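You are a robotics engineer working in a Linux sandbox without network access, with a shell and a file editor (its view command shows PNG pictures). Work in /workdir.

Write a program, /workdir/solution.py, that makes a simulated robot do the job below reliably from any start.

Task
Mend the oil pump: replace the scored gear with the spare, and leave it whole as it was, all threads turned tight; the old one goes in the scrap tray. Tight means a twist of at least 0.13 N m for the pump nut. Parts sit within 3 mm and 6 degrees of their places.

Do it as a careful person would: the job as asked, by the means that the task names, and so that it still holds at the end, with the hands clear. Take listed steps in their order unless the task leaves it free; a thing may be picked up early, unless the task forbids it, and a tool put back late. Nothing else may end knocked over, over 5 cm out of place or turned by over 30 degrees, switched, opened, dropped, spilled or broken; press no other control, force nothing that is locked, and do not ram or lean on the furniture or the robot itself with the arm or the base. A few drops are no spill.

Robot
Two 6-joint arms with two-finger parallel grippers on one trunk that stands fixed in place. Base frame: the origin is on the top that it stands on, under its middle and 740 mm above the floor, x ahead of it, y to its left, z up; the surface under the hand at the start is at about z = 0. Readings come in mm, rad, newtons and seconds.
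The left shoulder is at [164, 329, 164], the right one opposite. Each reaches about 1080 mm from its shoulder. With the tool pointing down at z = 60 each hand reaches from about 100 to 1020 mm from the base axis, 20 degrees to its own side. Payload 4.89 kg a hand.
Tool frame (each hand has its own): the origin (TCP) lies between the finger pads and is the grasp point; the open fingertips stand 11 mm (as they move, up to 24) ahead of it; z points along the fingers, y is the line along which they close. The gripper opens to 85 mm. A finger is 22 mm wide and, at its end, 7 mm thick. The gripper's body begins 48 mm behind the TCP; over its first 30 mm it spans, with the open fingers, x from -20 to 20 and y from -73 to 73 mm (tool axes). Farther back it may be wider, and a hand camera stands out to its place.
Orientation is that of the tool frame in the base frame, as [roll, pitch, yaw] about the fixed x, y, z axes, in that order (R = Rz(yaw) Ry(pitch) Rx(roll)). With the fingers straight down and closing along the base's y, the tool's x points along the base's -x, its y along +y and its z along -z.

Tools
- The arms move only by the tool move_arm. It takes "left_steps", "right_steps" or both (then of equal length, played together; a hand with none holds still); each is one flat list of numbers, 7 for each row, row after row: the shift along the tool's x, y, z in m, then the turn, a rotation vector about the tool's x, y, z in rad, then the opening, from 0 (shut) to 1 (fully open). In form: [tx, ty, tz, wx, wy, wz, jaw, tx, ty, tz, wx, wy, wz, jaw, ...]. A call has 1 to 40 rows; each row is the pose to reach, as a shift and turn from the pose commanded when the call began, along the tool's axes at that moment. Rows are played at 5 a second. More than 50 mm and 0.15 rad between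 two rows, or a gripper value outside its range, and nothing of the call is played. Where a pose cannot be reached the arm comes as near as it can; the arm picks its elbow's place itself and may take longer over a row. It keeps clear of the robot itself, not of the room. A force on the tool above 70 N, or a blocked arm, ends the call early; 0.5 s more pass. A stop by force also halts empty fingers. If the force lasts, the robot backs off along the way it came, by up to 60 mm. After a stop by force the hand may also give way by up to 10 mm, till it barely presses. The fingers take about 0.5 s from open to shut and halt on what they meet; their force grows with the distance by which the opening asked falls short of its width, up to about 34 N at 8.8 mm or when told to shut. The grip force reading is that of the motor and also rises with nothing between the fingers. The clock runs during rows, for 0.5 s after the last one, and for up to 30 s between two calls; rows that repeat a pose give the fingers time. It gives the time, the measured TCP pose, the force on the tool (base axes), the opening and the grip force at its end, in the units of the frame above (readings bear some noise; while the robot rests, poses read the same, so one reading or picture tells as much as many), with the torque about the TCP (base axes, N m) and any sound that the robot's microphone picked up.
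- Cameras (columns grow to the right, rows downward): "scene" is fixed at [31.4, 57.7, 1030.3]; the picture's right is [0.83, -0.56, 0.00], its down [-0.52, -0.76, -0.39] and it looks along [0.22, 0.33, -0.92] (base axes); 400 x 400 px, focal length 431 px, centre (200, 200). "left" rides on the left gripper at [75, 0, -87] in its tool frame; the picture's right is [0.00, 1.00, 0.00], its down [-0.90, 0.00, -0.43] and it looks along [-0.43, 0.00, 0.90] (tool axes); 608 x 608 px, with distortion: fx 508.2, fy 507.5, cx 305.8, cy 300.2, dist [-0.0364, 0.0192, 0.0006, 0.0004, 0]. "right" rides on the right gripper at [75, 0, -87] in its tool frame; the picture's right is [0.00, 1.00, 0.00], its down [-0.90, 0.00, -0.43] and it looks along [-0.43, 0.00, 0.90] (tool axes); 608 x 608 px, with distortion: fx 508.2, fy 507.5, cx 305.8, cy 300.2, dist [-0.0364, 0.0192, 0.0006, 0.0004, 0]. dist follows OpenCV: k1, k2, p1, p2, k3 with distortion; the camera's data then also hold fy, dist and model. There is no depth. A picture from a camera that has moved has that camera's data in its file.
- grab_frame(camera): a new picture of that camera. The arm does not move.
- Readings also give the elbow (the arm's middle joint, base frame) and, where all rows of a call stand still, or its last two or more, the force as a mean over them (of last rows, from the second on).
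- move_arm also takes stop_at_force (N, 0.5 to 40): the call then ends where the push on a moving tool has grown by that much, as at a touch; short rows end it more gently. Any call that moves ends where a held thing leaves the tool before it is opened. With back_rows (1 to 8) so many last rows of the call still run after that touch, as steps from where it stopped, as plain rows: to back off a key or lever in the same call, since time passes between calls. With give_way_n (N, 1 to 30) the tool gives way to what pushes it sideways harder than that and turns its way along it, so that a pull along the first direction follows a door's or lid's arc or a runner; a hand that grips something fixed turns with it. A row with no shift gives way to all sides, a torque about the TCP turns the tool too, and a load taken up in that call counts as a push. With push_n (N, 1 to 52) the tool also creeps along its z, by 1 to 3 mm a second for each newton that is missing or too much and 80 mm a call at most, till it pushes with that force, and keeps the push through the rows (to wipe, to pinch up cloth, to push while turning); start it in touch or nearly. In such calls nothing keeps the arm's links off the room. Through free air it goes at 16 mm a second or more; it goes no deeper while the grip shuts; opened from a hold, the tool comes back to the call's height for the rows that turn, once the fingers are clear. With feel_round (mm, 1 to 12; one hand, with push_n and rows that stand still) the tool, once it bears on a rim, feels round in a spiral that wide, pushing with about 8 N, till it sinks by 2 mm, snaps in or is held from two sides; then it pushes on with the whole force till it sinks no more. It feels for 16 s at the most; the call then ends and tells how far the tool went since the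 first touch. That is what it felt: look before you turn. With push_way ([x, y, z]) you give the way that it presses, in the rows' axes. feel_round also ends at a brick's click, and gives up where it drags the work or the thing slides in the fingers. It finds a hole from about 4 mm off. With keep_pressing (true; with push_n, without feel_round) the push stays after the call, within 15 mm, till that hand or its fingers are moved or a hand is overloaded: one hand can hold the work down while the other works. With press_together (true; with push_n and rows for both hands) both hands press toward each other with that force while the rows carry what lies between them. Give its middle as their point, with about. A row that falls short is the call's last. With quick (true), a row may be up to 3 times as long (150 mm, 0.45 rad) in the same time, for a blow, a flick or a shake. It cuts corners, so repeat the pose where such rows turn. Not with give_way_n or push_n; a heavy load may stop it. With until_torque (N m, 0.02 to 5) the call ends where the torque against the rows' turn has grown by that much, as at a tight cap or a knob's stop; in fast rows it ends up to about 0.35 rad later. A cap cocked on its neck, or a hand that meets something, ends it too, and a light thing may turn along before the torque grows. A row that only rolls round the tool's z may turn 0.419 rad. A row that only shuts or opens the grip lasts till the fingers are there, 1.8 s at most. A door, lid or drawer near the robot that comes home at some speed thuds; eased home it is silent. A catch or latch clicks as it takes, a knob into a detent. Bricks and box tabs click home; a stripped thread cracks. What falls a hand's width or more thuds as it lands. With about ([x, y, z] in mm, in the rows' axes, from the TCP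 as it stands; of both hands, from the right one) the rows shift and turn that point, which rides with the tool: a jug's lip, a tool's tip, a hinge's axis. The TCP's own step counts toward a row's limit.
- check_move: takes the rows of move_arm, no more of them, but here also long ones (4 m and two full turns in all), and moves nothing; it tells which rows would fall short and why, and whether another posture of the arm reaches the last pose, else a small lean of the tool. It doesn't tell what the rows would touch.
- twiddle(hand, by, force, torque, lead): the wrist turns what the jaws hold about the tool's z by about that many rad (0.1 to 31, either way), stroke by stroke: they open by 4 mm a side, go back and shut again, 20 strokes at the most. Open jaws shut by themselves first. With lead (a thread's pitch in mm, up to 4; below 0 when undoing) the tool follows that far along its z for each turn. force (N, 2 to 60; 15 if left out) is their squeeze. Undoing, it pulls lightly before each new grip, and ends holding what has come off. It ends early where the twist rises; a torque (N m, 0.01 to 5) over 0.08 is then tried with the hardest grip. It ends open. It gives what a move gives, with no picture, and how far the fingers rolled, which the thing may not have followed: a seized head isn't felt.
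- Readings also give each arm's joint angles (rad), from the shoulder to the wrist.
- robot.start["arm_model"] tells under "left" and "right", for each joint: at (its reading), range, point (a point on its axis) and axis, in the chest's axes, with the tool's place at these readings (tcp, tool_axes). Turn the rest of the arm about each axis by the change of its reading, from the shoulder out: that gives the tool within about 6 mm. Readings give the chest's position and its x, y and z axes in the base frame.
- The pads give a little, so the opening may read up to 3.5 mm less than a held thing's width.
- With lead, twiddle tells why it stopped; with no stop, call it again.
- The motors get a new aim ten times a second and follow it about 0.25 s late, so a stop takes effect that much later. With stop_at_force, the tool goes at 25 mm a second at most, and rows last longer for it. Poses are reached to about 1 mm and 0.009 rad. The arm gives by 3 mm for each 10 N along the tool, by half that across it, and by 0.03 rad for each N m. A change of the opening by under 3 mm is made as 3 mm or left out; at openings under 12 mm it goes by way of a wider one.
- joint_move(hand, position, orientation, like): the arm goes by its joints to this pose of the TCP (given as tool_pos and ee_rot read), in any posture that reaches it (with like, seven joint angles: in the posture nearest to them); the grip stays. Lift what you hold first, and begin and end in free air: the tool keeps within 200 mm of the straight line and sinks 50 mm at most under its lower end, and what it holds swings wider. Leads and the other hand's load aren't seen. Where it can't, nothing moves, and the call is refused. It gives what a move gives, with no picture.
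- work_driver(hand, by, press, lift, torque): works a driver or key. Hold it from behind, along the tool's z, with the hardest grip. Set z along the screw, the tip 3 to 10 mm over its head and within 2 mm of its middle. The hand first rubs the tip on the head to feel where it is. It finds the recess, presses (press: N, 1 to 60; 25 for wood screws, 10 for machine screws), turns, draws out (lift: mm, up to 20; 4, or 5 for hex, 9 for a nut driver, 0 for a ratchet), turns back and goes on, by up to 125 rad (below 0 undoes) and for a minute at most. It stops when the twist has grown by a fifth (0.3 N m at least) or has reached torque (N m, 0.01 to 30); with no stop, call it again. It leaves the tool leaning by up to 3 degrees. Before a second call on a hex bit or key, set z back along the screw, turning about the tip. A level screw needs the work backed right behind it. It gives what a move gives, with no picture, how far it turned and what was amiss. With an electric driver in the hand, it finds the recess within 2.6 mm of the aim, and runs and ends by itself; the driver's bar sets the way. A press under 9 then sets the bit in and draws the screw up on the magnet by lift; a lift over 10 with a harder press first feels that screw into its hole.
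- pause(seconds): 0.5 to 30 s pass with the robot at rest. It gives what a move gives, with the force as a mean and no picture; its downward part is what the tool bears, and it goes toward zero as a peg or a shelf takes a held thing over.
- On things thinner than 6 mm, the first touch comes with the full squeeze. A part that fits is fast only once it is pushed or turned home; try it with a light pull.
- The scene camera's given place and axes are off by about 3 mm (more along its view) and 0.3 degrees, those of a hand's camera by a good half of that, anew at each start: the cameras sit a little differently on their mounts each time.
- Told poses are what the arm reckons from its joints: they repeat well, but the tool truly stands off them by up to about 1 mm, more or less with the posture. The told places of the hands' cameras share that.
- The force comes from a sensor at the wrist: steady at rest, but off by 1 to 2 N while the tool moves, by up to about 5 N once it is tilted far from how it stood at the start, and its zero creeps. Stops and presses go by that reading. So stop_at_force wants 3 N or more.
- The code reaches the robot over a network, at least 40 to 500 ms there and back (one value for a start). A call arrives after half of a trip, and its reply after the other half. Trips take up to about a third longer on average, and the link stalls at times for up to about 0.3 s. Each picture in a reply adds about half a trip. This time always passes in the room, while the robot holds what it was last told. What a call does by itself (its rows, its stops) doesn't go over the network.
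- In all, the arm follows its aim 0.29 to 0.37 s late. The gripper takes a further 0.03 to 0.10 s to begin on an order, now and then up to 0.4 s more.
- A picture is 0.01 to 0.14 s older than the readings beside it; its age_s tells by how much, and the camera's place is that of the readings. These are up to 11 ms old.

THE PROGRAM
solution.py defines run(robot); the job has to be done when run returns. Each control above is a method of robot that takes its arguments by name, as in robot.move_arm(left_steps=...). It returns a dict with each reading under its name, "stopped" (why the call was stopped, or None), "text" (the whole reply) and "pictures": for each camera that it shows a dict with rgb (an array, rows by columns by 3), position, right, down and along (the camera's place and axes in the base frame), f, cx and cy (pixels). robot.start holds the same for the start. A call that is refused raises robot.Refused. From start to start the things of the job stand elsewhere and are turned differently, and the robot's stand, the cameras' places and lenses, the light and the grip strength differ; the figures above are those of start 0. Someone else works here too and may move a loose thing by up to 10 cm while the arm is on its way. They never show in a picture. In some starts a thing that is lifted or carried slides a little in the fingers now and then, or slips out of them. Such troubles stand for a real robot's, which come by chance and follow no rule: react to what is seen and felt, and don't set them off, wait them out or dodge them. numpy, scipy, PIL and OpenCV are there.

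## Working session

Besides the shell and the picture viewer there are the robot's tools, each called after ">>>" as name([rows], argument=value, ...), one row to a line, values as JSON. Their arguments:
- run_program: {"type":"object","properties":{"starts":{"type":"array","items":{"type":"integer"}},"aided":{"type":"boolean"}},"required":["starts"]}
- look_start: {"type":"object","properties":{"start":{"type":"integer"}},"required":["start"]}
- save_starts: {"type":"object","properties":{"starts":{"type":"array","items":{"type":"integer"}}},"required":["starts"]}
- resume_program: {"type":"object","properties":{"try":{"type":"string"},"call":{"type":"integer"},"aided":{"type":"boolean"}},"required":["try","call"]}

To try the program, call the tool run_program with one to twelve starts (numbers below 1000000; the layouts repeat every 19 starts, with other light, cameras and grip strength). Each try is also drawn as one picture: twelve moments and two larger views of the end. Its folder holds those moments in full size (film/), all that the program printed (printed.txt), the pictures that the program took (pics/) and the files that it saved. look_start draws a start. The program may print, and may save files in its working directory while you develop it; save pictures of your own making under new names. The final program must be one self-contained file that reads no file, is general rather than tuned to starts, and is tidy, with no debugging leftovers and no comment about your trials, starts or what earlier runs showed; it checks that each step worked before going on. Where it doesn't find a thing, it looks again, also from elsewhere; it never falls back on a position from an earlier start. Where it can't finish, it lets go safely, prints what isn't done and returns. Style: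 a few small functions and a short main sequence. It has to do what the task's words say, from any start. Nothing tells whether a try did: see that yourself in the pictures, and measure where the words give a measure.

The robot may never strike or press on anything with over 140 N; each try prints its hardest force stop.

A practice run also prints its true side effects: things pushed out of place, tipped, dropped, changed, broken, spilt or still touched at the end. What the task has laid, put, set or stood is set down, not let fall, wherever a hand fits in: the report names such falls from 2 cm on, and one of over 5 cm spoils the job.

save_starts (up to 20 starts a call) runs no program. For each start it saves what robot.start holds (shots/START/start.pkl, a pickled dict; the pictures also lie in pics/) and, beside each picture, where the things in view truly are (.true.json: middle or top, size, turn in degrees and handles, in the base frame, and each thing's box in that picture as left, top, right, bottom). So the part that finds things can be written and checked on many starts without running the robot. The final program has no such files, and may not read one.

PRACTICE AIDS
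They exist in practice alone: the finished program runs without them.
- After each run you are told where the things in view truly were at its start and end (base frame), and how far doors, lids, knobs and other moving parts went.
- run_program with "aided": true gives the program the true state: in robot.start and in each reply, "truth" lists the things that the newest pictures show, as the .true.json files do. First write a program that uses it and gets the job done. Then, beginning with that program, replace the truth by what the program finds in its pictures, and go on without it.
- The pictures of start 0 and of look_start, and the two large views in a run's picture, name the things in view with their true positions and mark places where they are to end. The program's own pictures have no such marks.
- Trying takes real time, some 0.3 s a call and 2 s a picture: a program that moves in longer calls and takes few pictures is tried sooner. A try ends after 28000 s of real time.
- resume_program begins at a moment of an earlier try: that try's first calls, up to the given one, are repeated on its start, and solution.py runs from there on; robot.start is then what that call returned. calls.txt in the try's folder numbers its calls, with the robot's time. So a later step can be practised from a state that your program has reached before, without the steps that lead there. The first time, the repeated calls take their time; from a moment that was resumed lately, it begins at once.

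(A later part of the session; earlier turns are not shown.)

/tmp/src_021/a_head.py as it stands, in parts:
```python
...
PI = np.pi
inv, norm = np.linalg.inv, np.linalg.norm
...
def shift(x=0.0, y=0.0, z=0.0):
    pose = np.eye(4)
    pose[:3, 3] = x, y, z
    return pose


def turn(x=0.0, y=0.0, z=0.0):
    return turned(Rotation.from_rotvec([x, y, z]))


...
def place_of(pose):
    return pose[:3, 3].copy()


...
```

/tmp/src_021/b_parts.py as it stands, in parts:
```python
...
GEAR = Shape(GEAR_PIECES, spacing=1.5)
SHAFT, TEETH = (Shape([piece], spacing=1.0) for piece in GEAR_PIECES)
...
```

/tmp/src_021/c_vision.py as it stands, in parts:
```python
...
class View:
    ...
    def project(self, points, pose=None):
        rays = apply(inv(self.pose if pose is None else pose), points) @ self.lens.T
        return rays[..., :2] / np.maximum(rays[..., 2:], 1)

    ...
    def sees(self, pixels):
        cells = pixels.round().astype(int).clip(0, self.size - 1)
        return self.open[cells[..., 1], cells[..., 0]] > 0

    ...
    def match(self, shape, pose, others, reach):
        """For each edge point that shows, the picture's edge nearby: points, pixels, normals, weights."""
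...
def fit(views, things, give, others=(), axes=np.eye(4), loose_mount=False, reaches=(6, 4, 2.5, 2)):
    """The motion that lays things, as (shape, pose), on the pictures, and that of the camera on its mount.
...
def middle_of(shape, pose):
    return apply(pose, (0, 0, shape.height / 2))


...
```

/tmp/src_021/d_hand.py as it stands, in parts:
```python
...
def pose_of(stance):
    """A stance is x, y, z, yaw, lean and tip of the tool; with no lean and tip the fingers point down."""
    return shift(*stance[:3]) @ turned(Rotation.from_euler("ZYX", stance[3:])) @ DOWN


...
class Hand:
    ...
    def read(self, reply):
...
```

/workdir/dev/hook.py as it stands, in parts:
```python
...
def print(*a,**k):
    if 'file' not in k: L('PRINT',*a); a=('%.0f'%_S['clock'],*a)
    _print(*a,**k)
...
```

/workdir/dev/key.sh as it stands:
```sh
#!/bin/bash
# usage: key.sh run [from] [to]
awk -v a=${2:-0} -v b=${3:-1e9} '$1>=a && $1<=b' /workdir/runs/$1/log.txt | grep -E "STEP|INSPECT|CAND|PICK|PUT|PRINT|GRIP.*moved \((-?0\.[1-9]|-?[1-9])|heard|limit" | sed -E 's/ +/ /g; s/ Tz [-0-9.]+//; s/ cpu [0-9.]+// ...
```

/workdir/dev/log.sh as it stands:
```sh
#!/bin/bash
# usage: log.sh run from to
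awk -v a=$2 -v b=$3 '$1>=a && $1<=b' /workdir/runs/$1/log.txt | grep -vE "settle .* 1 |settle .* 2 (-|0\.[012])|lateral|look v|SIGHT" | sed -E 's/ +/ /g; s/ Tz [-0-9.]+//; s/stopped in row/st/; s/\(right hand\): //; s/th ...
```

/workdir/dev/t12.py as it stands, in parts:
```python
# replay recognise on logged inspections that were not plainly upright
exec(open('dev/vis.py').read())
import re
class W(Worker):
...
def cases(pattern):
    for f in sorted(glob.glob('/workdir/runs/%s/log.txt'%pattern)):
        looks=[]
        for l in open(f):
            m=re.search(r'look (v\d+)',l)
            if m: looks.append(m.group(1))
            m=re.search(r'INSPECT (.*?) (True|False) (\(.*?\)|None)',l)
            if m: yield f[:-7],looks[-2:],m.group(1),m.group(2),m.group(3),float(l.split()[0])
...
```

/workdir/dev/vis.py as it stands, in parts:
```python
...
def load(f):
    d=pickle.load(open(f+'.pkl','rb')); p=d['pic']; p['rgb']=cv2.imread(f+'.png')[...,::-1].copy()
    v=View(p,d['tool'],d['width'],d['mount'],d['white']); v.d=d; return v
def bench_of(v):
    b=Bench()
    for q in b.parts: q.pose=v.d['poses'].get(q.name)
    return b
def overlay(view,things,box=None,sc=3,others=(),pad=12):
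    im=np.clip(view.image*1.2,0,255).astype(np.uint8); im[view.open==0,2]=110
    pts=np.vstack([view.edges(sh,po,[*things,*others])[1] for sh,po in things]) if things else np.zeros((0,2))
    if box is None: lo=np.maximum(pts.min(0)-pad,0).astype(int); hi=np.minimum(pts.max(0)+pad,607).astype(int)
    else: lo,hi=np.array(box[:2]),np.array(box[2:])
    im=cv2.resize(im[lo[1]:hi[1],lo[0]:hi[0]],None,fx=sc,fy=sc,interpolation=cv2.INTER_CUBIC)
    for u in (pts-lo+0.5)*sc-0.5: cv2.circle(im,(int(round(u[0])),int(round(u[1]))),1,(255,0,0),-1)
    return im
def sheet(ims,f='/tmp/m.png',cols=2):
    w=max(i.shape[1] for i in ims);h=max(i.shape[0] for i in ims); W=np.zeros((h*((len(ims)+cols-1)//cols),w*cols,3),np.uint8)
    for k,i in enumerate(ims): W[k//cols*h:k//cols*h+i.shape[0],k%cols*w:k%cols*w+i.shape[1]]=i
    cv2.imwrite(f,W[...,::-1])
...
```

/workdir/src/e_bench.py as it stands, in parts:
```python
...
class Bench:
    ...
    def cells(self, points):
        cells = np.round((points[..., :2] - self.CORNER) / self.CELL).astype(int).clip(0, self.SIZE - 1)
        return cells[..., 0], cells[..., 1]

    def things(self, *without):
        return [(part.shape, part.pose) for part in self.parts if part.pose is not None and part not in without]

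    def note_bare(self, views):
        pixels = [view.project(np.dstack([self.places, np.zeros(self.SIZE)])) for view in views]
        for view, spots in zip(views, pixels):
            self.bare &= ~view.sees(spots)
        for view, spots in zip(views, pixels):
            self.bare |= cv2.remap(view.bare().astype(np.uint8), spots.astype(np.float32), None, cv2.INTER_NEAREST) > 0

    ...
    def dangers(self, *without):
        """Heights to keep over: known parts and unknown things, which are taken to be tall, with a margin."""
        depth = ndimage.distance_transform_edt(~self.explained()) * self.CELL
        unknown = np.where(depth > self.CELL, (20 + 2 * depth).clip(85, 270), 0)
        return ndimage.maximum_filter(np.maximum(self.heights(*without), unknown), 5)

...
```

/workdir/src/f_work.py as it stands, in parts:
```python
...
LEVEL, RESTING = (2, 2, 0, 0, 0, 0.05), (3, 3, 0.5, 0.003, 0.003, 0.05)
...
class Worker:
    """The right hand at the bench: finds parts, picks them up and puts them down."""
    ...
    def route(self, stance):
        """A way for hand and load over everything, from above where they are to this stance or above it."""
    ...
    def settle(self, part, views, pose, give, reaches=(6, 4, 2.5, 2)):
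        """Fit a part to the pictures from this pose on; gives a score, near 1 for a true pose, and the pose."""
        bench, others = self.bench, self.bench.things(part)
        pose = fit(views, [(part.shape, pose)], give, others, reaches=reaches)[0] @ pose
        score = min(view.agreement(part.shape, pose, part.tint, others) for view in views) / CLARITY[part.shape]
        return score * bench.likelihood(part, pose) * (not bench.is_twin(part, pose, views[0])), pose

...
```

>>> run_program(starts=[19,20,21,22,23,24,25,26,27,28,29,30], aided=true)

```text
start 19: the program ran to its end; ended at 788 s after 440 calls; force stops 0; side effects: none; picture: runs/021_start19/film.png
truly, at the start (base frame, mm): pump end plate middle [300.0, 105.0, 81.0], turned -90.0 degrees; pump nut middle [300.0, 165.0, 90.0], turned -90.0 degrees; pump nut middle [300.0, 45.0, 90.0], turned -90.0 degrees; scrap tray top [340.0, 365.0, 4.0], turned -90.0 degrees; leaflet middle [571.0, 224.0, 133.0], turned -86.0 degrees; scrap tray middle [340.0, 365.0, 13.0], turned -90.0 degrees; outlet holder middle [205.0, -140.0, 40.0], turned -90.0 degrees; gear block middle [210.0, 305.0, 12.0], turned -90.0 degrees
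truly, at the end (base frame, mm): pump end plate middle [299.0, 105.0, 81.0], turned -90.0 degrees; pump nut middle [300.0, 165.0, 90.0], turned -104.0 degrees; pump nut middle [300.0, 45.0, 90.0], turned -165.0 degrees; scored gear middle [335.0, 350.0, 33.0], turned -76.0 degrees; scrap tray top [340.0, 365.0, 4.0], turned -90.0 degrees; outlet holder middle [205.0, -140.0, 40.0], turned -90.0 degrees; leaflet middle [571.0, 224.0, 133.0], turned -86.0 degrees; gear block middle [210.0, 305.0, 12.0], turned -90.0 degrees; scrap tray middle [340.0, 365.0, 13.0], turned -90.0 degrees
788 The pump is mended.

start 20: the program ran to its end; ended at 952 s after 478 calls; force stops 0; side effects: none; picture: runs/021_start20/film.png
truly, at the start (base frame, mm): spare middle [245.0, 124.0, 29.0], turned 112.0 degrees; pump end plate middle [350.0, 55.0, 81.0], turned -90.0 degrees; pump nut middle [350.0, 115.0, 90.0], turned -90.0 degrees; pump nut middle [350.0, -5.0, 90.0], turned -90.0 degrees; scrap tray top [390.0, 315.0, 4.0], turned -90.0 degrees; leaflet middle [603.0, 126.0, 133.0], turned -85.0 degrees; scrap tray middle [390.0, 315.0, 13.0], turned -90.0 degrees; leaflet middle [589.0, -375.0, 133.0], turned -90.0 degrees; gear block middle [260.0, 255.0, 12.0], turned -90.0 degrees
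truly, at the end (base frame, mm): pump end plate middle [350.0, 55.0, 81.0], turned -90.0 degrees; pump nut middle [350.0, 115.0, 90.0], turned -129.0 degrees; pump nut middle [350.0, -5.0, 90.0], turned -161.0 degrees; scored gear middle [384.0, 305.0, 33.0], turned -78.0 degrees; scrap tray top [390.0, 315.0, 4.0], turned -90.0 degrees; gear block middle [260.0, 255.0, 12.0], turned -90.0 degrees; leaflet middle [603.0, 126.0, 133.0], turned -85.0 degrees; scrap tray middle [390.0, 315.0, 13.0], turned -90.0 degrees
535 Trouble: the end plate is no longer where it was
559 Trouble: the fingers missed the end plate
586 Trouble: the end plate slipped out of the fingers
952 The pump is mended.

start 21: the program ran to its end; ended at 800 s after 443 calls; force stops 0; side effects: none; picture: runs/021_start21/film.png
truly, at the start (base frame, mm): spare middle [120.0, 152.0, 29.0], turned 74.0 degrees; pump end plate middle [350.0, 55.0, 81.0], turned -90.0 degrees; pump nut middle [350.0, 115.0, 90.0], turned -90.0 degrees; pump nut middle [350.0, -5.0, 90.0], turned -90.0 degrees; scrap tray top [397.0, 212.0, 4.0], turned -95.0 degrees; leaflet middle [616.0, 116.0, 133.0], turned -82.0 degrees; outlet holder middle [255.0, -190.0, 40.0], turned -90.0 degrees; leaflet middle [589.0, -375.0, 133.0], turned -90.0 degrees; outlet holder middle [255.0, -265.0, 40.0], turned -90.0 degrees
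truly, at the end (base frame, mm): pump end plate middle [350.0, 55.0, 81.0], turned -90.0 degrees; pump nut middle [350.0, 115.0, 90.0], turned -75.0 degrees; pump nut middle [350.0, -5.0, 90.0], turned -132.0 degrees; scored gear middle [390.0, 199.0, 33.0], turned -83.0 degrees; scrap tray top [397.0, 212.0, 4.0], turned -95.0 degrees; scrap tray middle [397.0, 212.0, 13.0], turned -95.0 degrees; gear block middle [260.0, 255.0, 12.0], turned -90.0 degrees; leaflet middle [616.0, 116.0, 133.0], turned -82.0 degrees; outlet holder middle [255.0, -190.0, 40.0], turned -90.0 degrees
800 The pump is mended.

start 22: the program ran to its end; ended at 1139 s after 513 calls; force stops 0; side effects: none; picture: runs/021_start22/film.png
truly, at the start (base frame, mm): spare middle [365.0, 206.0, 29.0], turned 144.0 degrees; pump end plate middle [350.0, 55.0, 81.0], turned -90.0 degrees; pump nut middle [350.0, 115.0, 90.0], turned -90.0 degrees; pump nut middle [350.0, -5.0, 90.0], turned -90.0 degrees; scrap tray top [390.0, 315.0, 4.0], turned -90.0 degrees; leaflet middle [574.0, 135.0, 133.0], turned -86.0 degrees; scrap tray middle [390.0, 315.0, 13.0], turned -90.0 degrees; outlet holder middle [255.0, -190.0, 40.0], turned -90.0 degrees; gear block middle [260.0, 255.0, 12.0], turned -90.0 degrees
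truly, at the end (base frame, mm): spare middle [350.0, 39.0, 59.0], turned -143.0 degrees; pump end plate middle [350.0, 55.0, 81.0], turned -90.0 degrees; pump nut middle [350.0, 115.0, 90.0], turned -68.0 degrees; pump nut middle [350.0, -5.0, 90.0], turned -129.0 degrees; scored gear middle [386.0, 301.0, 33.0], turned -82.0 degrees; scrap tray top [390.0, 315.0, 4.0], turned -90.0 degrees; leaflet middle [574.0, 135.0, 133.0], turned -86.0 degrees; gear block middle [260.0, 255.0, 12.0], turned -90.0 degrees; scrap tray middle [390.0, 315.0, 13.0], turned -90.0 degrees
593 Trouble: the spare gear does not go into its seat
633 Trouble: the spare gear slipped out of the fingers
1139 The pump is mended.

start 23: the program ran to its end; ended at 797 s after 437 calls; force stops 0; side effects: none; picture: runs/021_start23/film.png
truly, at the start (base frame, mm): spare middle [155.0, 32.0, 29.0], turned 165.0 degrees; pump end plate middle [300.0, 105.0, 81.0], turned -90.0 degrees; pump nut middle [300.0, 165.0, 90.0], turned -90.0 degrees; pump nut middle [300.0, 45.0, 90.0], turned -90.0 degrees; scrap tray top [340.0, 365.0, 4.0], turned -90.0 degrees; leaflet middle [563.0, 161.0, 133.0], turned -92.0 degrees; scrap tray middle [340.0, 365.0, 13.0], turned -90.0 degrees; gear block middle [210.0, 305.0, 12.0], turned -90.0 degrees; leaflet middle [539.0, -325.0, 133.0], turned -90.0 degrees; outlet holder middle [205.0, -140.0, 40.0], turned -90.0 degrees
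truly, at the end (base frame, mm): pump end plate middle [300.0, 105.0, 81.0], turned -90.0 degrees; pump nut middle [300.0, 165.0, 90.0], turned -161.0 degrees; pump nut middle [300.0, 45.0, 90.0], turned -159.0 degrees; scored gear middle [337.0, 351.0, 33.0], turned -73.0 degrees; scrap tray top [340.0, 365.0, 4.0], turned -90.0 degrees; gear block middle [210.0, 305.0, 12.0], turned -90.0 degrees; leaflet middle [563.0, 161.0, 133.0], turned -92.0 degrees; scrap tray middle [340.0, 365.0, 13.0], turned -90.0 degrees; outlet holder middle [205.0, -140.0, 40.0], turned -90.0 degrees
797 The pump is mended.

start 24: the program ran to its end; ended at 837 s after 444 calls; force stops 0; side effects: none; picture: runs/021_start24/film.png
truly, at the start (base frame, mm): spare middle [352.0, 226.0, 29.0], turned 123.0 degrees; pump end plate middle [250.0, 105.0, 81.0], turned -90.0 degrees; pump nut middle [250.0, 165.0, 90.0], turned -90.0 degrees; pump nut middle [250.0, 45.0, 90.0], turned -90.0 degrees; scrap tray top [290.0, 365.0, 4.0], turned -90.0 degrees; scrap tray middle [290.0, 365.0, 13.0], turned -90.0 degrees; leaflet middle [525.0, 211.0, 133.0], turned -97.0 degrees
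truly, at the end (base frame, mm): pump end plate middle [250.0, 105.0, 81.0], turned -90.0 degrees; pump nut middle [250.0, 165.0, 90.0], turned -163.0 degrees; pump nut middle [250.0, 45.0, 90.0], turned -160.0 degrees; scored gear middle [285.0, 351.0, 33.0], turned -100.0 degrees; scrap tray top [290.0, 365.0, 4.0], turned -90.0 degrees; gear block middle [160.0, 305.0, 12.0], turned -90.0 degrees; scrap tray middle [290.0, 365.0, 13.0], turned -90.0 degrees; leaflet middle [525.0, 211.0, 133.0], turned -97.0 degrees
836 The pump is mended.

start 25: the program ran to its end; ended at 1061 s after 515 calls; force stops 0; side effects: none; picture: runs/021_start25/film.png
truly, at the start (base frame, mm): spare middle [268.0, 39.0, 29.0], turned 157.0 degrees; pump end plate middle [350.0, 55.0, 81.0], turned -90.0 degrees; pump nut middle [350.0, 115.0, 90.0], turned -90.0 degrees; pump nut middle [350.0, -5.0, 90.0], turned -90.0 degrees; scrap tray top [390.0, 315.0, 4.0], turned -90.0 degrees; leaflet middle [606.0, 158.0, 133.0], turned -96.0 degrees; scrap tray middle [390.0, 315.0, 13.0], turned -90.0 degrees; gear block middle [260.0, 255.0, 12.0], turned -90.0 degrees; outlet holder middle [255.0, -190.0, 40.0], turned -90.0 degrees
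truly, at the end (base frame, mm): pump end plate middle [350.0, 55.0, 81.0], turned -90.0 degrees; pump nut middle [350.0, 115.0, 90.0], turned -133.0 degrees; pump nut middle [350.0, -5.0, 90.0], turned -160.0 degrees; scored gear middle [383.0, 302.0, 33.0], turned -80.0 degrees; scrap tray top [390.0, 315.0, 4.0], turned -90.0 degrees; gear block middle [260.0, 255.0, 12.0], turned -90.0 degrees; leaflet middle [606.0, 158.0, 133.0], turned -96.0 degrees; scrap tray middle [390.0, 315.0, 13.0], turned -90.0 degrees; outlet holder middle [255.0, -190.0, 40.0], turned -90.0 degrees
573 Trouble: the spare gear does not go into its seat
631 Trouble: the spare gear slipped out of the fingers
1061 The pump is mended.

start 26: the program ran to its end; ended at 778 s after 446 calls; force stops 0; side effects: none; picture: runs/021_start26/film.png
truly, at the start (base frame, mm): spare middle [415.0, 153.0, 29.0], turned -76.0 degrees; pump end plate middle [350.0, 55.0, 81.0], turned -90.0 degrees; pump nut middle [350.0, 115.0, 90.0], turned -90.0 degrees; pump nut middle [350.0, -5.0, 90.0], turned -90.0 degrees; scrap tray top [390.0, 315.0, 4.0], turned -90.0 degrees; leaflet middle [606.0, 144.0, 133.0], turned -80.0 degrees; leaflet middle [589.0, -375.0, 133.0], turned -90.0 degrees; scrap tray middle [390.0, 315.0, 13.0], turned -90.0 degrees
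truly, at the end (base frame, mm): pump end plate middle [350.0, 55.0, 81.0], turned -90.0 degrees; pump nut middle [350.0, 115.0, 90.0], turned -158.0 degrees; pump nut middle [350.0, -5.0, 90.0], turned -161.0 degrees; scored gear middle [385.0, 306.0, 33.0], turned -79.0 degrees; scrap tray top [390.0, 315.0, 4.0], turned -90.0 degrees; leaflet middle [606.0, 144.0, 133.0], turned -80.0 degrees; gear block middle [260.0, 255.0, 12.0], turned -90.0 degrees; scrap tray middle [390.0, 315.0, 13.0], turned -90.0 degrees
778 The pump is mended.

start 27: the program ran to its end; ended at 805 s after 464 calls; force stops 0; side effects: none; picture: runs/021_start27/film.png
truly, at the start (base frame, mm): spare middle [179.0, 200.0, 29.0], turned -160.0 degrees; pump end plate middle [350.0, 55.0, 81.0], turned -90.0 degrees; pump nut middle [350.0, 115.0, 90.0], turned -90.0 degrees; pump nut middle [350.0, -5.0, 90.0], turned -90.0 degrees; scrap tray top [390.0, 315.0, 4.0], turned -90.0 degrees; leaflet middle [606.0, 109.0, 133.0], turned -99.0 degrees; scrap tray middle [390.0, 315.0, 13.0], turned -90.0 degrees; leaflet middle [589.0, -375.0, 133.0], turned -90.0 degrees; starter motor middle [949.0, -111.0, 182.0], turned -100.0 degrees; outlet holder middle [255.0, -190.0, 40.0], turned -90.0 degrees; gear block middle [260.0, 255.0, 12.0], turned -90.0 degrees
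truly, at the end (base frame, mm): pump end plate middle [350.0, 55.0, 81.0], turned -90.0 degrees; pump nut middle [350.0, 115.0, 90.0], turned -135.0 degrees; pump nut middle [350.0, -5.0, 90.0], turned -165.0 degrees; scored gear middle [385.0, 301.0, 33.0], turned -80.0 degrees; scrap tray top [390.0, 315.0, 4.0], turned -90.0 degrees; outlet holder middle [255.0, -190.0, 40.0], turned -90.0 degrees; leaflet middle [606.0, 109.0, 133.0], turned -99.0 degrees; outlet holder middle [255.0, -265.0, 40.0], turned -90.0 degrees; gear block middle [260.0, 255.0, 12.0], turned -90.0 degrees; scrap tray middle [390.0, 315.0, 13.0], turned -90.0 degrees
493 Trouble: the end plate is no longer where it was
805 The pump is mended.

start 28: the program ran to its end; ended at 775 s after 438 calls; force stops 0; side effects: none; picture: runs/021_start28/film.png
truly, at the start (base frame, mm): spare middle [192.0, -3.0, 29.0], turned -157.0 degrees; pump end plate middle [300.0, 105.0, 81.0], turned -90.0 degrees; pump nut middle [300.0, 165.0, 90.0], turned -90.0 degrees; pump nut middle [300.0, 45.0, 90.0], turned -90.0 degrees; scrap tray top [173.0, 123.0, 4.0], turned -69.0 degrees; leaflet middle [509.0, 243.0, 133.0], turned -82.0 degrees; outlet holder middle [205.0, -140.0, 40.0], turned -90.0 degrees; outlet holder middle [205.0, -215.0, 40.0], turned -90.0 degrees; scrap tray middle [173.0, 123.0, 13.0], turned -69.0 degrees; leaflet middle [539.0, -325.0, 133.0], turned -90.0 degrees
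truly, at the end (base frame, mm): pump end plate middle [299.0, 105.0, 81.0], turned -90.0 degrees; pump nut middle [300.0, 165.0, 90.0], turned -160.0 degrees; pump nut middle [300.0, 45.0, 90.0], turned -158.0 degrees; scored gear middle [169.0, 109.0, 33.0], turned -65.0 degrees; scrap tray top [173.0, 123.0, 4.0], turned -69.0 degrees; leaflet middle [509.0, 243.0, 133.0], turned -82.0 degrees; scrap tray middle [173.0, 123.0, 13.0], turned -69.0 degrees; gear block middle [210.0, 305.0, 12.0], turned -90.0 degrees; outlet holder middle [205.0, -140.0, 40.0], turned -90.0 degrees
775 The pump is mended.

start 29: the program ran to its end; ended at 851 s after 463 calls; force stops 0; side effects: none; picture: runs/021_start29/film.png
truly, at the start (base frame, mm): spare middle [288.0, 206.0, 29.0], turned -86.0 degrees; pump end plate middle [350.0, 155.0, 81.0], turned -90.0 degrees; pump nut middle [350.0, 215.0, 90.0], turned -90.0 degrees; pump nut middle [350.0, 95.0, 90.0], turned -90.0 degrees; scrap tray top [390.0, 415.0, 4.0], turned -90.0 degrees; outlet holder middle [255.0, -90.0, 40.0], turned -90.0 degrees; scrap tray middle [390.0, 415.0, 13.0], turned -90.0 degrees; outlet holder middle [255.0, -165.0, 40.0], turned -90.0 degrees; leaflet middle [568.0, 264.0, 133.0], turned -88.0 degrees; outlet holder middle [255.0, -240.0, 40.0], turned -90.0 degrees; gear block middle [260.0, 355.0, 12.0], turned -90.0 degrees; leaflet middle [589.0, -275.0, 133.0], turned -90.0 degrees
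truly, at the end (base frame, mm): pump end plate middle [350.0, 155.0, 81.0], turned -90.0 degrees; pump nut middle [350.0, 215.0, 90.0], turned -6.0 degrees; pump nut middle [350.0, 95.0, 90.0], turned -159.0 degrees; scored gear middle [386.0, 402.0, 33.0], turned -77.0 degrees; scrap tray top [390.0, 415.0, 4.0], turned -90.0 degrees; leaflet middle [568.0, 264.0, 133.0], turned -88.0 degrees; outlet holder middle [255.0, -90.0, 40.0], turned -90.0 degrees; gear block middle [260.0, 355.0, 12.0], turned -90.0 degrees; outlet holder middle [255.0, -165.0, 40.0], turned -90.0 degrees; scrap tray middle [390.0, 415.0, 13.0], turned -90.0 degrees
479 Trouble: the fingers missed the end plate
851 The pump is mended.

start 30: the program ran to its end; ended at 830 s after 443 calls; force stops 0; side effects: none; picture: runs/021_start30/film.png
truly, at the start (base frame, mm): spare middle [82.0, 223.0, 29.0], turned 34.0 degrees; pump end plate middle [300.0, 55.0, 81.0], turned -90.0 degrees; pump nut middle [300.0, 115.0, 90.0], turned -90.0 degrees; pump nut middle [300.0, -5.0, 90.0], turned -90.0 degrees; scrap tray top [340.0, 315.0, 4.0], turned -90.0 degrees; leaflet middle [577.0, 148.0, 133.0], turned -83.0 degrees; starter motor middle [900.0, -110.0, 182.0], turned -100.0 degrees; scrap tray middle [340.0, 315.0, 13.0], turned -90.0 degrees; shop rag middle [908.0, 379.0, 154.0], its own corners [[905.0, 275.0, 143.0], [894.0, 377.0, 141.0], [935.0, 496.0, 141.0], [872.0, 369.0, 141.0]], 42% lying open; leaflet middle [539.0, -375.0, 133.0], turned -90.0 degrees; water pump middle [907.0, 160.0, 179.0], turned -70.0 degrees
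truly, at the end (base frame, mm): pump end plate middle [300.0, 55.0, 81.0], turned -90.0 degrees; pump nut middle [300.0, 115.0, 90.0], turned -161.0 degrees; pump nut middle [300.0, -5.0, 90.0], turned -164.0 degrees; scored gear middle [335.0, 302.0, 33.0], turned -76.0 degrees; scrap tray top [340.0, 315.0, 4.0], turned -90.0 degrees; outlet holder middle [205.0, -190.0, 40.0], turned -90.0 degrees; outlet holder middle [205.0, -265.0, 40.0], turned -90.0 degrees; gear block middle [210.0, 255.0, 12.0], turned -90.0 degrees; leaflet middle [577.0, 148.0, 133.0], turned -83.0 degrees; scrap tray middle [340.0, 315.0, 13.0], turned -90.0 degrees
830 The pump is mended.
```

```bash
cd /workdir; cp -r src /tmp/src_021; awk '$1>=470 && $1<=700' runs/021_start22/log.txt | grep -E "STEP|INSPECT|CAND|PICK|PUT|PRINT|GRIP|SIGHT|heard" | sed -E 's/ +/ /g' | cut -c1-150; echo; awk '$1>=470 && $1<=720' runs/021_start25/log.txt | grep -E "STEP|INSPECT|CAND|PICK|PUT|PRINT|GRIP|SIGHT|heard" | sed -E 's/ +/ /g' | cut -c1-150
```

```text
 473.6 #233 PICK scored gear (349.8 38.0 30.2|-108.2 0.0) T scored gear (350 39 59) yaw -72.0 tilt 0 d=(-0.2 -1.0 0.2) w 13.7
 488.0 #238 PUT (385.9 300.0 7.4|-116.3 0.0) short 3.8
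 496.7 #245 INSPECT scrap tray True (390.4 314.7 0.0|-0.1 0.0) T scrap tray (390 315 13) yaw -90.0 tilt 0 d=(0.4 -0.3 0.0) cpu 0.6
 502.8 #250 INSPECT scored gear True (385.8 300.3 3.7|-117.3 0.0) T scored gear (386 301 33) yaw -82.0 tilt 0 d=(-0.2 -0.7 -0.3) cpu 0.6
 502.8 #250 STEP fit_spare
 522.4 #262 CAND spare gear (364.5 207.2 -0.0|0.0 0.0) (304.7 145.7 0.0|6.0 0.0) (304.6 -16.9 -0.0|30.0 0.0) cpu 3.2
 534.4 #267 INSPECT spare gear True (364.8 205.7 0.0|-0.4 0.0) T spare (365 206 29) yaw 144.0 tilt 0 d=(-0.2 -0.3 0.0) cpu 0.7
 545.6 #273 PICK spare gear (364.9 205.5 0.0|-0.6 0.0) T spare (365 206 29) yaw 144.0 tilt 0 d=(-0.1 -0.5 0.0) w 13.7
 545.6 #274 SIGHT (0.3 -0.1 -1.5) (0.1 -0.6 -0.2)
 554.3 #278 SIGHT (0.0 0.0 0.0) (-0.0 0.0 -0.0)
 554.3 #278 GRIP spare gear moved (0.0 0.0 0.0) (-0.0 0.0 -0.0) T spare (349 53 117) yaw -180.0 tilt 10 d=(0.6 -14.7 9.5)
 560.7 #280 PUT (350.2 38.5 79.8|36.1 0.2) short 50.0
 564.0 #284 SIGHT (0.0 0.0 0.0) (-0.0 0.0 -0.0)
 564.0 #284 GRIP spare gear moved (0.0 0.0 0.0) (-0.0 0.0 -0.0) T spare (349 51 100) yaw -174.0 tilt 9 d=(1.4 -13.8 9.0)
 568.6 #286 PUT (349.7 37.8 79.7|40.7 0.1) short 49.9
 572.1 #290 SIGHT (-0.5 0.1 -0.8) (-0.1 1.4 -0.2)
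 572.1 #290 GRIP spare gear moved (-0.5 0.1 -0.7) (-0.1 1.4 -0.2) T spare (350 53 100) yaw 177.0 tilt 9 d=(-0.5 -13.8 10.3)
 576.7 #292 PUT (350.1 39.4 80.0|31.7 0.1) short 50.2
 580.2 #296 SIGHT (0.0 0.0 0.0) (-0.0 0.0 -0.0)
 580.2 #296 GRIP spare gear moved (0.0 0.0 0.0) (0.0 0.0 0.0) T spare (347 51 100) yaw -170.0 tilt 10 d=(3.1 -12.5 9.8)
 584.8 #298 PUT (351.1 39.0 80.2|45.3 0.1) short 50.4
 588.6 #302 SIGHT (0.6 0.2 0.3) (-0.1 1.3 -0.3)
 588.6 #302 GRIP spare gear moved (0.6 0.2 0.3) (-0.1 1.3 -0.3) T spare (350 50 100) yaw 172.0 tilt 10 d=(-1.6 -13.0 9.2)
 593.1 #304 PUT (349.3 37.7 79.2|27.1 0.3) short 49.4
 593.1 #304 PRINT Trouble: the spare gear does not go into its seat
 601.6 #308 PUT (282.3 -101.5 9.5|13.9 0.2) short 9.5
 616.1 #318 INSPECT spare gear True (286.4 -84.1 0.0|13.8 0.0) T spare (286 -84 29) yaw 158.0 tilt 0 d=(0.4 -0.1 0.0) cpu 1.1
 627.8 #324 PICK spare gear (286.0 -84.4 -0.0|13.8 0.0) T spare (286 -84 29) yaw 158.0 tilt 0 d=(-0.0 -0.4 0.0) w 14.1
 627.8 #325 SIGHT (0.3 -0.1 -1.5) (0.0 -0.4 0.1)
 632.6 #328 PRINT Trouble: the spare gear slipped out of the fingers
 646.3 #337 INSPECT spare gear True (296.6 -70.2 0.0|0.3 0.0) T spare (297 -70 29) yaw 145.0 tilt 0 d=(-0.4 -0.2 0.0) cpu 19.0
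 676.5 #343 PICK spare gear (296.5 -70.4 0.0|0.3 0.0) T spare (297 -70 29) yaw 145.0 tilt 0 d=(-0.5 -0.4 0.0) w 14.1
 676.5 #344 SIGHT (0.6 0.2 -1.7) (0.1 -0.7 0.0)
 684.4 #348 SIGHT (-0.1 0.2 -0.1) (0.1 0.5 -0.0)
 684.4 #348 GRIP spare gear moved (0.0 0.0 0.0) (0.0 0.0 0.0) T spare (350 39 123) yaw -144.0 tilt 1 d=(-0.1 -0.1 -0.4)
 695.8 #351 PUT (349.8 38.6 30.2|72.4 0.3) short 0.4

 472.9 #245 INSPECT scrap tray True (389.7 314.6 0.0|0.1 0.0) cpu 0.6
 478.4 #250 INSPECT scored gear True (382.4 302.0 3.1|64.6 0.0) cpu 0.6
 478.4 #250 STEP fit_spare
 496.7 #262 CAND spare gear (233.2 89.5 -0.0|24.0 0.0) (305.3 -17.3 -0.0|30.0 0.0) (306.9 131.2 0.0|0.0 0.0) cpu 3.1
 508.3 #267 INSPECT spare gear True (234.1 91.6 0.0|22.9 0.0) cpu 0.7
 519.3 #273 PICK spare gear (234.1 91.7 0.0|22.5 0.0) w 13.7
 519.3 #274 SIGHT (0.3 0.7 -1.0) (0.1 -1.1 0.3)
 525.6 #278 SIGHT (0.2 -0.4 -1.3) (-0.1 -0.4 -0.5)
 525.6 #278 GRIP spare gear moved (0.2 -0.4 -1.3) (-0.1 -0.4 -0.5) T spare (349 39 110) yaw -35.0 tilt 180 d=(0.8 -0.5 1.0)
 532.1 #280 PUT (350.4 38.9 52.7|72.4 0.3) short 22.9
 536.2 #284 SIGHT (-0.2 0.2 -0.2) (-0.1 -0.1 -0.0)
 536.2 #284 GRIP spare gear moved (0.0 0.0 0.0) (0.0 0.0 0.0) T spare (348 40 108) yaw -31.0 tilt 180 d=(0.3 -0.4 1.1)
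 542.2 #286 PUT (350.1 39.7 53.3|77.1 0.1) short 23.5
 546.4 #290 SIGHT (-0.2 0.2 -0.1) (-0.1 -0.2 -0.1)
 546.4 #290 GRIP spare gear moved (0.0 0.0 0.0) (0.0 0.0 0.0) T spare (348 39 108) yaw -41.0 tilt 180 d=(0.9 -1.1 0.9)
 552.6 #292 PUT (350.4 37.6 52.4|67.5 0.1) short 22.6
 557.0 #296 SIGHT (0.1 0.5 -0.4) (-0.0 -0.2 -0.2)
 557.0 #296 GRIP spare gear moved (0.0 0.5 -0.4) (-0.0 -0.2 -0.2) T spare (348 39 108) yaw -62.0 tilt 180 d=(0.1 -0.9 1.6)
 563.0 #298 PUT (348.8 38.2 53.9|45.6 0.3) short 24.1
 567.4 #302 SIGHT (-0.0 -0.2 0.1) (-0.1 -0.2 0.2)
 567.4 #302 GRIP spare gear moved (0.0 0.0 0.0) (0.0 0.0 0.0) T spare (351 40 108) yaw -45.0 tilt 179 d=(-0.3 -0.9 1.2)
 573.4 #304 PUT (349.7 39.5 53.4|63.1 0.5) short 23.6
 573.4 #304 PRINT Trouble: the spare gear does not go into its seat
 583.0 #309 PUT (245.8 17.3 2.1|45.5 0.2) short 2.0
 596.2 #319 INSPECT spare gear True (245.8 18.4 0.0|45.2 0.0) T spare (246 18 29) yaw -63.0 tilt 180 d=(-0.2 0.4 -0.0) cpu 20.3
 626.9 #325 PICK spare gear (245.9 18.2 0.0|45.1 0.0) T spare (246 18 29) yaw -63.0 tilt 180 d=(-0.1 0.2 -0.0) w 13.9
 626.9 #326 SIGHT (0.5 0.6 -1.5) (0.1 -1.2 0.2)
 631.2 #329 PRINT Trouble: the spare gear slipped out of the fingers
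 644.1 #338 INSPECT spare gear True (262.1 21.3 0.0|56.4 0.0) T spare (262 21 29) yaw -87.0 tilt 180 d=(0.1 0.3 0.0) cpu 20.5
 674.7 #344 PICK spare gear (261.9 21.0 0.0|56.5 0.0) T spare (262 21 29) yaw -87.0 tilt 180 d=(-0.1 0.0 0.0) w 13.9
 674.7 #345 SIGHT (0.3 0.7 -1.5) (0.0 -1.0 0.1)
 680.5 #349 SIGHT (-0.1 -0.6 -1.5) (-0.1 -0.5 -0.1)
 680.5 #349 GRIP spare gear moved (-0.1 -0.6 -1.5) (-0.1 -0.5 -0.1) T spare (349 38 110) yaw -36.0 tilt 180 d=(0.2 0.3 1.3)
 690.7 #352 PUT (350.2 39.2 29.8|107.8 0.4) short -0.0
 700.0 #359 INSPECT spare gear True (349.8 38.7 28.2|107.4 0.0) T spare (350 39 57) yaw -36.0 tilt 180 d=(-0.2 -0.3 0.2) cpu 0.6
 700.0 #359 STEP fit_plate
 705.9 #364 INSPECT end plate True (173.8 91.2 0.0|90.1 0.0) T pump end plate (174 91 11) yaw -90.0 tilt 0 d=(-0.2 0.2 -0.2) cpu 0.9
 719.2 #371 PICK end plate (173.8 91.1 0.0|90.0 0.0) T pump end plate (174 91 11) yaw -90.0 tilt 0 d=(-0.2 0.1 -0.2) w 55.9
 719.2 #372 SIGHT (-0.1 0.5 -0.4) (-0.0 0.0 -0.0)
```

```bash
cd /workdir && python3 - <<'E'
import pickle,glob,re
for run in ('021_start25',):
    times={m.group(2):m.group(1) for l in open(f'runs/{run}/log.txt') for m in [re.match(r' *([\d.]+).*look (v\d+)',l)] if m}
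    last=None
    for f in sorted(glob.glob(f'runs/{run}/v*.pkl')):
        d=pickle.load(open(f,'rb'))
        for t in d['truth'] or []:
            if t['name']=='spare':
                k=(tuple(t['centre']),t.get('tilt'))
                if k!=last: print(f[-8:],times[f[-8:-4]],k,t.get('yaw'))
                last=k
E
dev/key.sh 021_start25 0 400 | cut -c1-130 | head -30
```

```text
v001.pkl 13.6 ((268.0, 39.0, 29.0), 0) 157.0
v040.pkl 519.3 ((234.0, 92.0, 29.0), 180) -85.0
v041.pkl 525.6 ((349.0, 39.0, 110.0), 180) -35.0
v042.pkl 536.2 ((348.0, 40.0, 108.0), 180) -31.0
v043.pkl 546.4 ((348.0, 39.0, 108.0), 180) -41.0
v045.pkl 567.4 ((351.0, 40.0, 108.0), 179) -45.0
v046.pkl 590.1 ((246.0, 18.0, 29.0), 180) -63.0
v051.pkl 638.3 ((262.0, 21.0, 29.0), 180) -87.0
v056.pkl 680.5 ((349.0, 38.0, 110.0), 180) -36.0
v057.pkl 697.8 ((350.0, 39.0, 57.0), 180) -36.0
 9.1 #1 STEP locate_pump
 47.4 #19 STEP set_aside first nut
 65.6 #28 INSPECT first nut True (349.9 -4.9 82.5|89.7 0.0) T pump nut (350 -5 90) yaw -90.0 tilt 0 d=(-0.1 0.1 -0.0)
 76.5 #34 PICK first nut (349.6 -4.8 82.5|89.5 0.0) T pump nut (350 -5 90) yaw -90.0 tilt 0 d=(-0.4 0.2 -0.0) w 16.8
 207.0 #99 PUT (269.8 -89.2 0.6|30.7 1.0) short 0.4
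 210.1 #101 STEP set_aside second nut
 222.0 #110 INSPECT second nut True (349.4 114.8 83.7|89.9 0.0) T pump nut (350 115 90) yaw -90.0 tilt 0 d=(-0.6 -0.2 1.2)
 233.1 #116 PICK second nut (349.5 114.8 83.7|89.6 0.0) T pump nut (350 115 90) yaw -90.0 tilt 0 d=(-0.5 -0.2 1.2) w 17.3
 363.1 #181 PUT (378.2 210.3 0.5|60.0 0.6) short 0.4
 366.0 #183 STEP set_aside end plate
 378.5 #192 INSPECT end plate True (349.4 54.8 70.7|90.1 0.0) T pump end plate (350 55 81) yaw -90.0 tilt 0 d=(-0.6 -0.2 0.5)
 390.0 #198 PICK end plate (349.8 55.1 70.7|90.0 0.0) T pump end plate (350 55 81) yaw -90.0 tilt 0 d=(-0.2 0.1 0.5) w 55.9
```

```bash
cd /workdir && python3 - <<'E'
exec(open('dev/vis.py').read())
import re
times={m.group(2):m.group(1) for l in open('runs/021_start25/log.txt') for m in [re.match(r' *([\d.]+).*look (v\d+)',l)] if m}
ims=[]
for n in sorted(times)[:40]:
    v=load('runs/021_start25/'+n); u=v.project(np.array([250.,65,29]))
    if v.sees(u) and 30<u.min() and u.max()<580:
        s=508/norm(place_of(v.pose)-(250,65,29)); 
        H=v.lens@(inv(v.pose)@shift(170,-15,29))[:3][:,[1,0,3]]*(0.8,0.8,1)
        im=cv2.warpPerspective(np.clip(v.image*1.2,0,255).astype(np.uint8),H,(200,200),flags=cv2.WARP_INVERSE_MAP|cv2.INTER_LINEAR)
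        cv2.putText(im,times[n],(2,14),0,0.5,(255,255,0),1); ims.append(im)
sheet(ims,cols=8)
E
```

```text
(no output)
```

View /tmp/m.png

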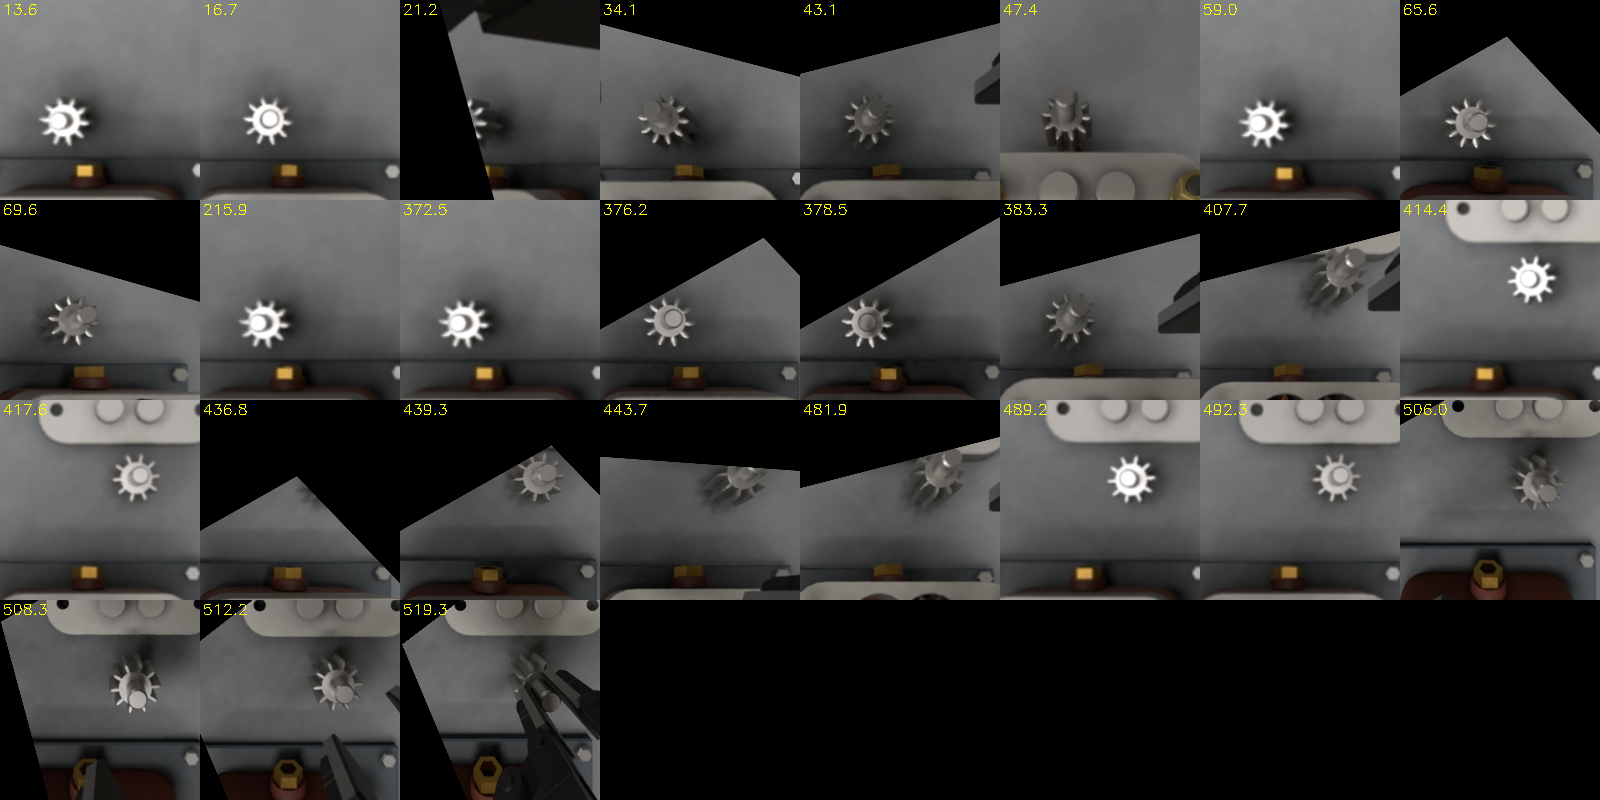

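```bash
cd /workdir && dev/log.sh 021_start25 383 408 170; cat > dev/t15.py <<'E'
exec(open('dev/vis.py').read())
import re
run='runs/021_start25/'
times={m.group(2):float(m.group(1)) for l in open(run+'log.txt') for m in [re.match(r' *([\d.]+).*look (v\d+)',l)] if m}
V=lambda t:load(run+[n for n in times if times[n]==t][0])
b=bench_of(V(383.3))
b.note_bare([V(13.6),V(16.7),V(21.2)]); b.note_bare([V(372.5)])
d=b.dangers(b.plate)
print(d[b.cells(np.array([[x,39.] for x in range(230,310,6)]))])
class H: pass
w=Worker.__new__(Worker); w.bench=b; h=w.hand=H(); h.aim=np.array([349.8,55.1,92.2,1.57,0,0]); h.jaw=0; h.width=56; h.held=b.plate; h.grip=inv(pose_of(h.aim))@b.plate.pose
print(w.route(np.array([174,91,29.5,1.57,0,0])).round(1))
E
python3 dev/t15.py
```

```text
 383.3 #194 move 10 (350.6 54.4 146.8) y1.58 w 73.2 F (-0.4 0.1 -0.2) 
 385.1 #196 move 1 (349.3 55.3 137.6) y1.57 w 73.2 F (-0.4 -0.4 0.2) 
 388.4 #197 move 12 {'stop_at_force': 7} (349.5 55.5 92.0) y1.57 w 73.2 F (-0.7 -0.5 0.4) 
 390.0 #198 move 2 (349.5 55.4 92.0) y1.57 w 55.9 F (-1.1 -0.4 0.6) 
 390.0 #198 PICK end plate (349.8 55.1 70.7|90.0 0.0) T pump end plate (350 55 81) yaw -90.0 tilt 0 d=(-0.2 0.1 0.5) w 55.9
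 390.0 #199 choose 24 (174.00 90.29 21.36 1.57 -0.00 0.00) w 55.9 cost 1.8 cpu 0.1
 393.1 #200 move 8 {'stop_at_force': 20} (349.2 55.0 130.7) y1.57 w 55.9 F (-0.5 -0.2 -3.1) 
 397.7 #201 move 18 (174.2 91.6 45.9) y1.57 w 55.9 F (0.0 -0.4 -3.0) 
 399.5 #202 move 4 {'stop_at_force': 7} (173.9 91.3 26.4) y1.57 w 55.9 F (-0.5 0.1 -3.2) 
 401.9 #203 move 11 {'stop_at_force': 4} (174.3 91.6 21.7) y1.57 w 55.9 F (-0.4 0.0 -2.9) st 8 touch
 401.9 #203 PUT (174.3 91.3 0.4|90.0 0.0) short 0.3
 403.5 #204 move 2 (174.3 91.7 21.7) y1.57 w 72.7 F (-0.6 -0.1 -0.5) 
 404.9 #205 move 2 (174.0 91.0 71.8) y1.57 w 72.7 F (-0.8 0.2 -0.9) 
 404.9 #205 STEP tell_gears
 407.7 #206 move 8 (349.0 54.4 149.5) y1.57 w 85.2 F (-0.7 -0.5 -0.7) 
 407.7 #207 STEP scrap
[ 0.   0.  85.  85.  85.  85.  85.  85.  85.  85.  85.  30.5 30.5 30.5]
[[349.8  55.1 131.    1.6   0.    0. ]
 [291.2  67.1 131.    1.6   0.    0. ]
 [187.5  88.2 115.5   1.6   0.    0. ]
 [178.5  90.1  73.3   1.6   0.    0. ]
 [174.   91.   46.    1.6   0.    0. ]]
```

```bash
cd /workdir && cat > dev/t16.py <<'E'
import sys; __name__='lib'
exec(open('dev/t12.py').read())
for d,looks,name,ok,p,t in cases(sys.argv[1]):
    v=[float(x) for x in re.findall(r'-?[\d.]+',p)]
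    if name=='spare gear' and ok=='True' and v[4]==0 and v[2]<5:
        vs=[load(d+n) for n in looks]; b=bench_of(vs[0]); w=W(b); g=b.spare; pose=shift(*v[:3])@turn(z=np.radians(v[3]))
        flip=pose@shift(z=29)@turn(x=PI)@shift(z=-29)
        s0,p0=w.settle(g,vs,pose,RESTING); s1,p1=w.settle(g,vs,flip,RESTING)
        sl=[]
        for piece,other in ((SHAFT,TEETH),(TEETH,SHAFT)):
            m=fit(vs,[(piece,p0)],(0.3,0.3,2,0,0,0),[(other,p0),*b.things(g)],axes=p0)[0]; sl.append((inv(p0)@m@p0)[2,3])
        print(d.split('/')[-2],t,'up %.2f down %.2f'%(s0,s1),'slides %.2f %.2f diff %.2f'%(*sl,sl[1]-sl[0]),flush=True)
E
export OMP_NUM_THREADS=1 OPENBLAS_NUM_THREADS=1; python3 dev/t16.py '021*' > /tmp/o1.txt 2>&1 & python3 dev/t16.py '020*' > /tmp/o2.txt 2>&1; wait; cat /tmp/o1.txt /tmp/o2.txt
```

```text
021_start19 433.3 up 1.04 down 1.00 slides 0.12 -0.31 diff -0.43
021_start20 491.0 up 0.90 down 0.82 slides -0.08 -0.28 diff -0.20
021_start21 446.3 up 1.02 down 1.02 slides 0.22 -0.22 diff -0.43
021_start22 534.4 up 0.91 down 0.90 slides 0.26 -0.26 diff -0.52
021_start22 616.1 up 0.89 down 0.87 slides 0.11 -0.29 diff -0.39
021_start22 646.3 up 0.80 down 0.82 slides 0.59 -0.35 diff -0.94
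021_start23 440.5 up 1.01 down 0.98 slides 0.08 -0.16 diff -0.25
021_start24 471.8 up 0.87 down 0.88 slides 0.45 -0.09 diff -0.54
021_start25 508.3 up 0.95 down 0.96 slides -0.14 0.18 diff 0.33
021_start25 596.2 up 0.81 down 0.87 slides -0.22 0.37 diff 0.59
021_start25 644.1 up 0.77 down 0.80 slides -0.23 0.08 diff 0.31
021_start26 425.1 up 0.92 down 0.96 slides 0.00 -0.27 diff -0.28
021_start27 443.6 up 0.98 down 0.95 slides 0.24 -0.05 diff -0.29
021_start28 424.2 up 1.05 down 1.00 slides 0.11 -0.25 diff -0.36
021_start29 432.1 up 1.08 down 1.02 slides -0.01 -0.12 diff -0.10
021_start30 465.9 up 0.92 down 0.93 slides 0.08 -0.08 diff -0.16
020_start10 611.4 up 1.06 down 1.04 slides 0.10 -0.12 diff -0.22
020_start11 482.8 up 1.05 down 0.99 slides 0.12 -0.38 diff -0.50
020_start12 490.2 up 0.93 down 0.92 slides 0.13 -0.08 diff -0.22
020_start13 517.2 up 0.99 down 0.94 slides 0.07 -0.26 diff -0.33
020_start14 449.3 up 0.93 down 0.87 slides 0.12 -0.19 diff -0.31
020_start15 465.5 up 0.88 down 0.87 slides 0.19 -0.32 diff -0.51
020_start16 440.8 up 0.96 down 0.94 slides 0.31 -0.09 diff -0.40
020_start17 466.4 up 0.90 down 0.89 slides 0.27 -0.23 diff -0.49
020_start18 421.3 up 1.04 down 0.98 slides 0.13 -0.05 diff -0.18
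020_start4 643.4 up 1.03 down 1.00 slides 0.16 -0.23 diff -0.40
020_start5 445.8 up 0.85 down 0.85 slides -0.02 -0.28 diff -0.26
020_start9 453.4 up 0.97 down 0.92 slides 0.16 -0.03 diff -0.19
```

```bash
cd /workdir && sed -i 's/(0.3,0.3,2,0,0,0)/(0,0,2,0,0,0)/' dev/t16.py && export OMP_NUM_THREADS=1 OPENBLAS_NUM_THREADS=1; python3 dev/t16.py '021*' > /tmp/o1.txt 2>&1 & python3 dev/t16.py '020*' > /tmp/o2.txt 2>&1; wait; cat /tmp/o1.txt /tmp/o2.txt | awk '{print $1,$2,$8,$9,$11}' | column -c 160; python3 - <<'E'
exec(open('dev/vis.py').read())
import re
ims=[]
for run,t0 in (('021_start25',508.3),('021_start25',596.2),('021_start22',534.4),('021_start29',432.1)):
    times={m.group(2):float(m.group(1)) for l in open(f'runs/{run}/log.txt') for m in [re.match(r' *([\d.]+).*look (v\d+)',l)] if m}
    ns=[n for n in times if times[n]>=t0][:3]; 
    for n in ns[1:]:
        v=load(f'runs/{run}/'+n); p=v.d['poses']['spare gear']; u=v.project(middle_of(GEAR,p)).astype(int)
        ims.append(overlay(v,[],box=(u[0]-95,u[1]-95,u[0]+95,u[1]+95),sc=2))
sheet(ims,cols=4)
E
```

```text
bash: column: command not found
```

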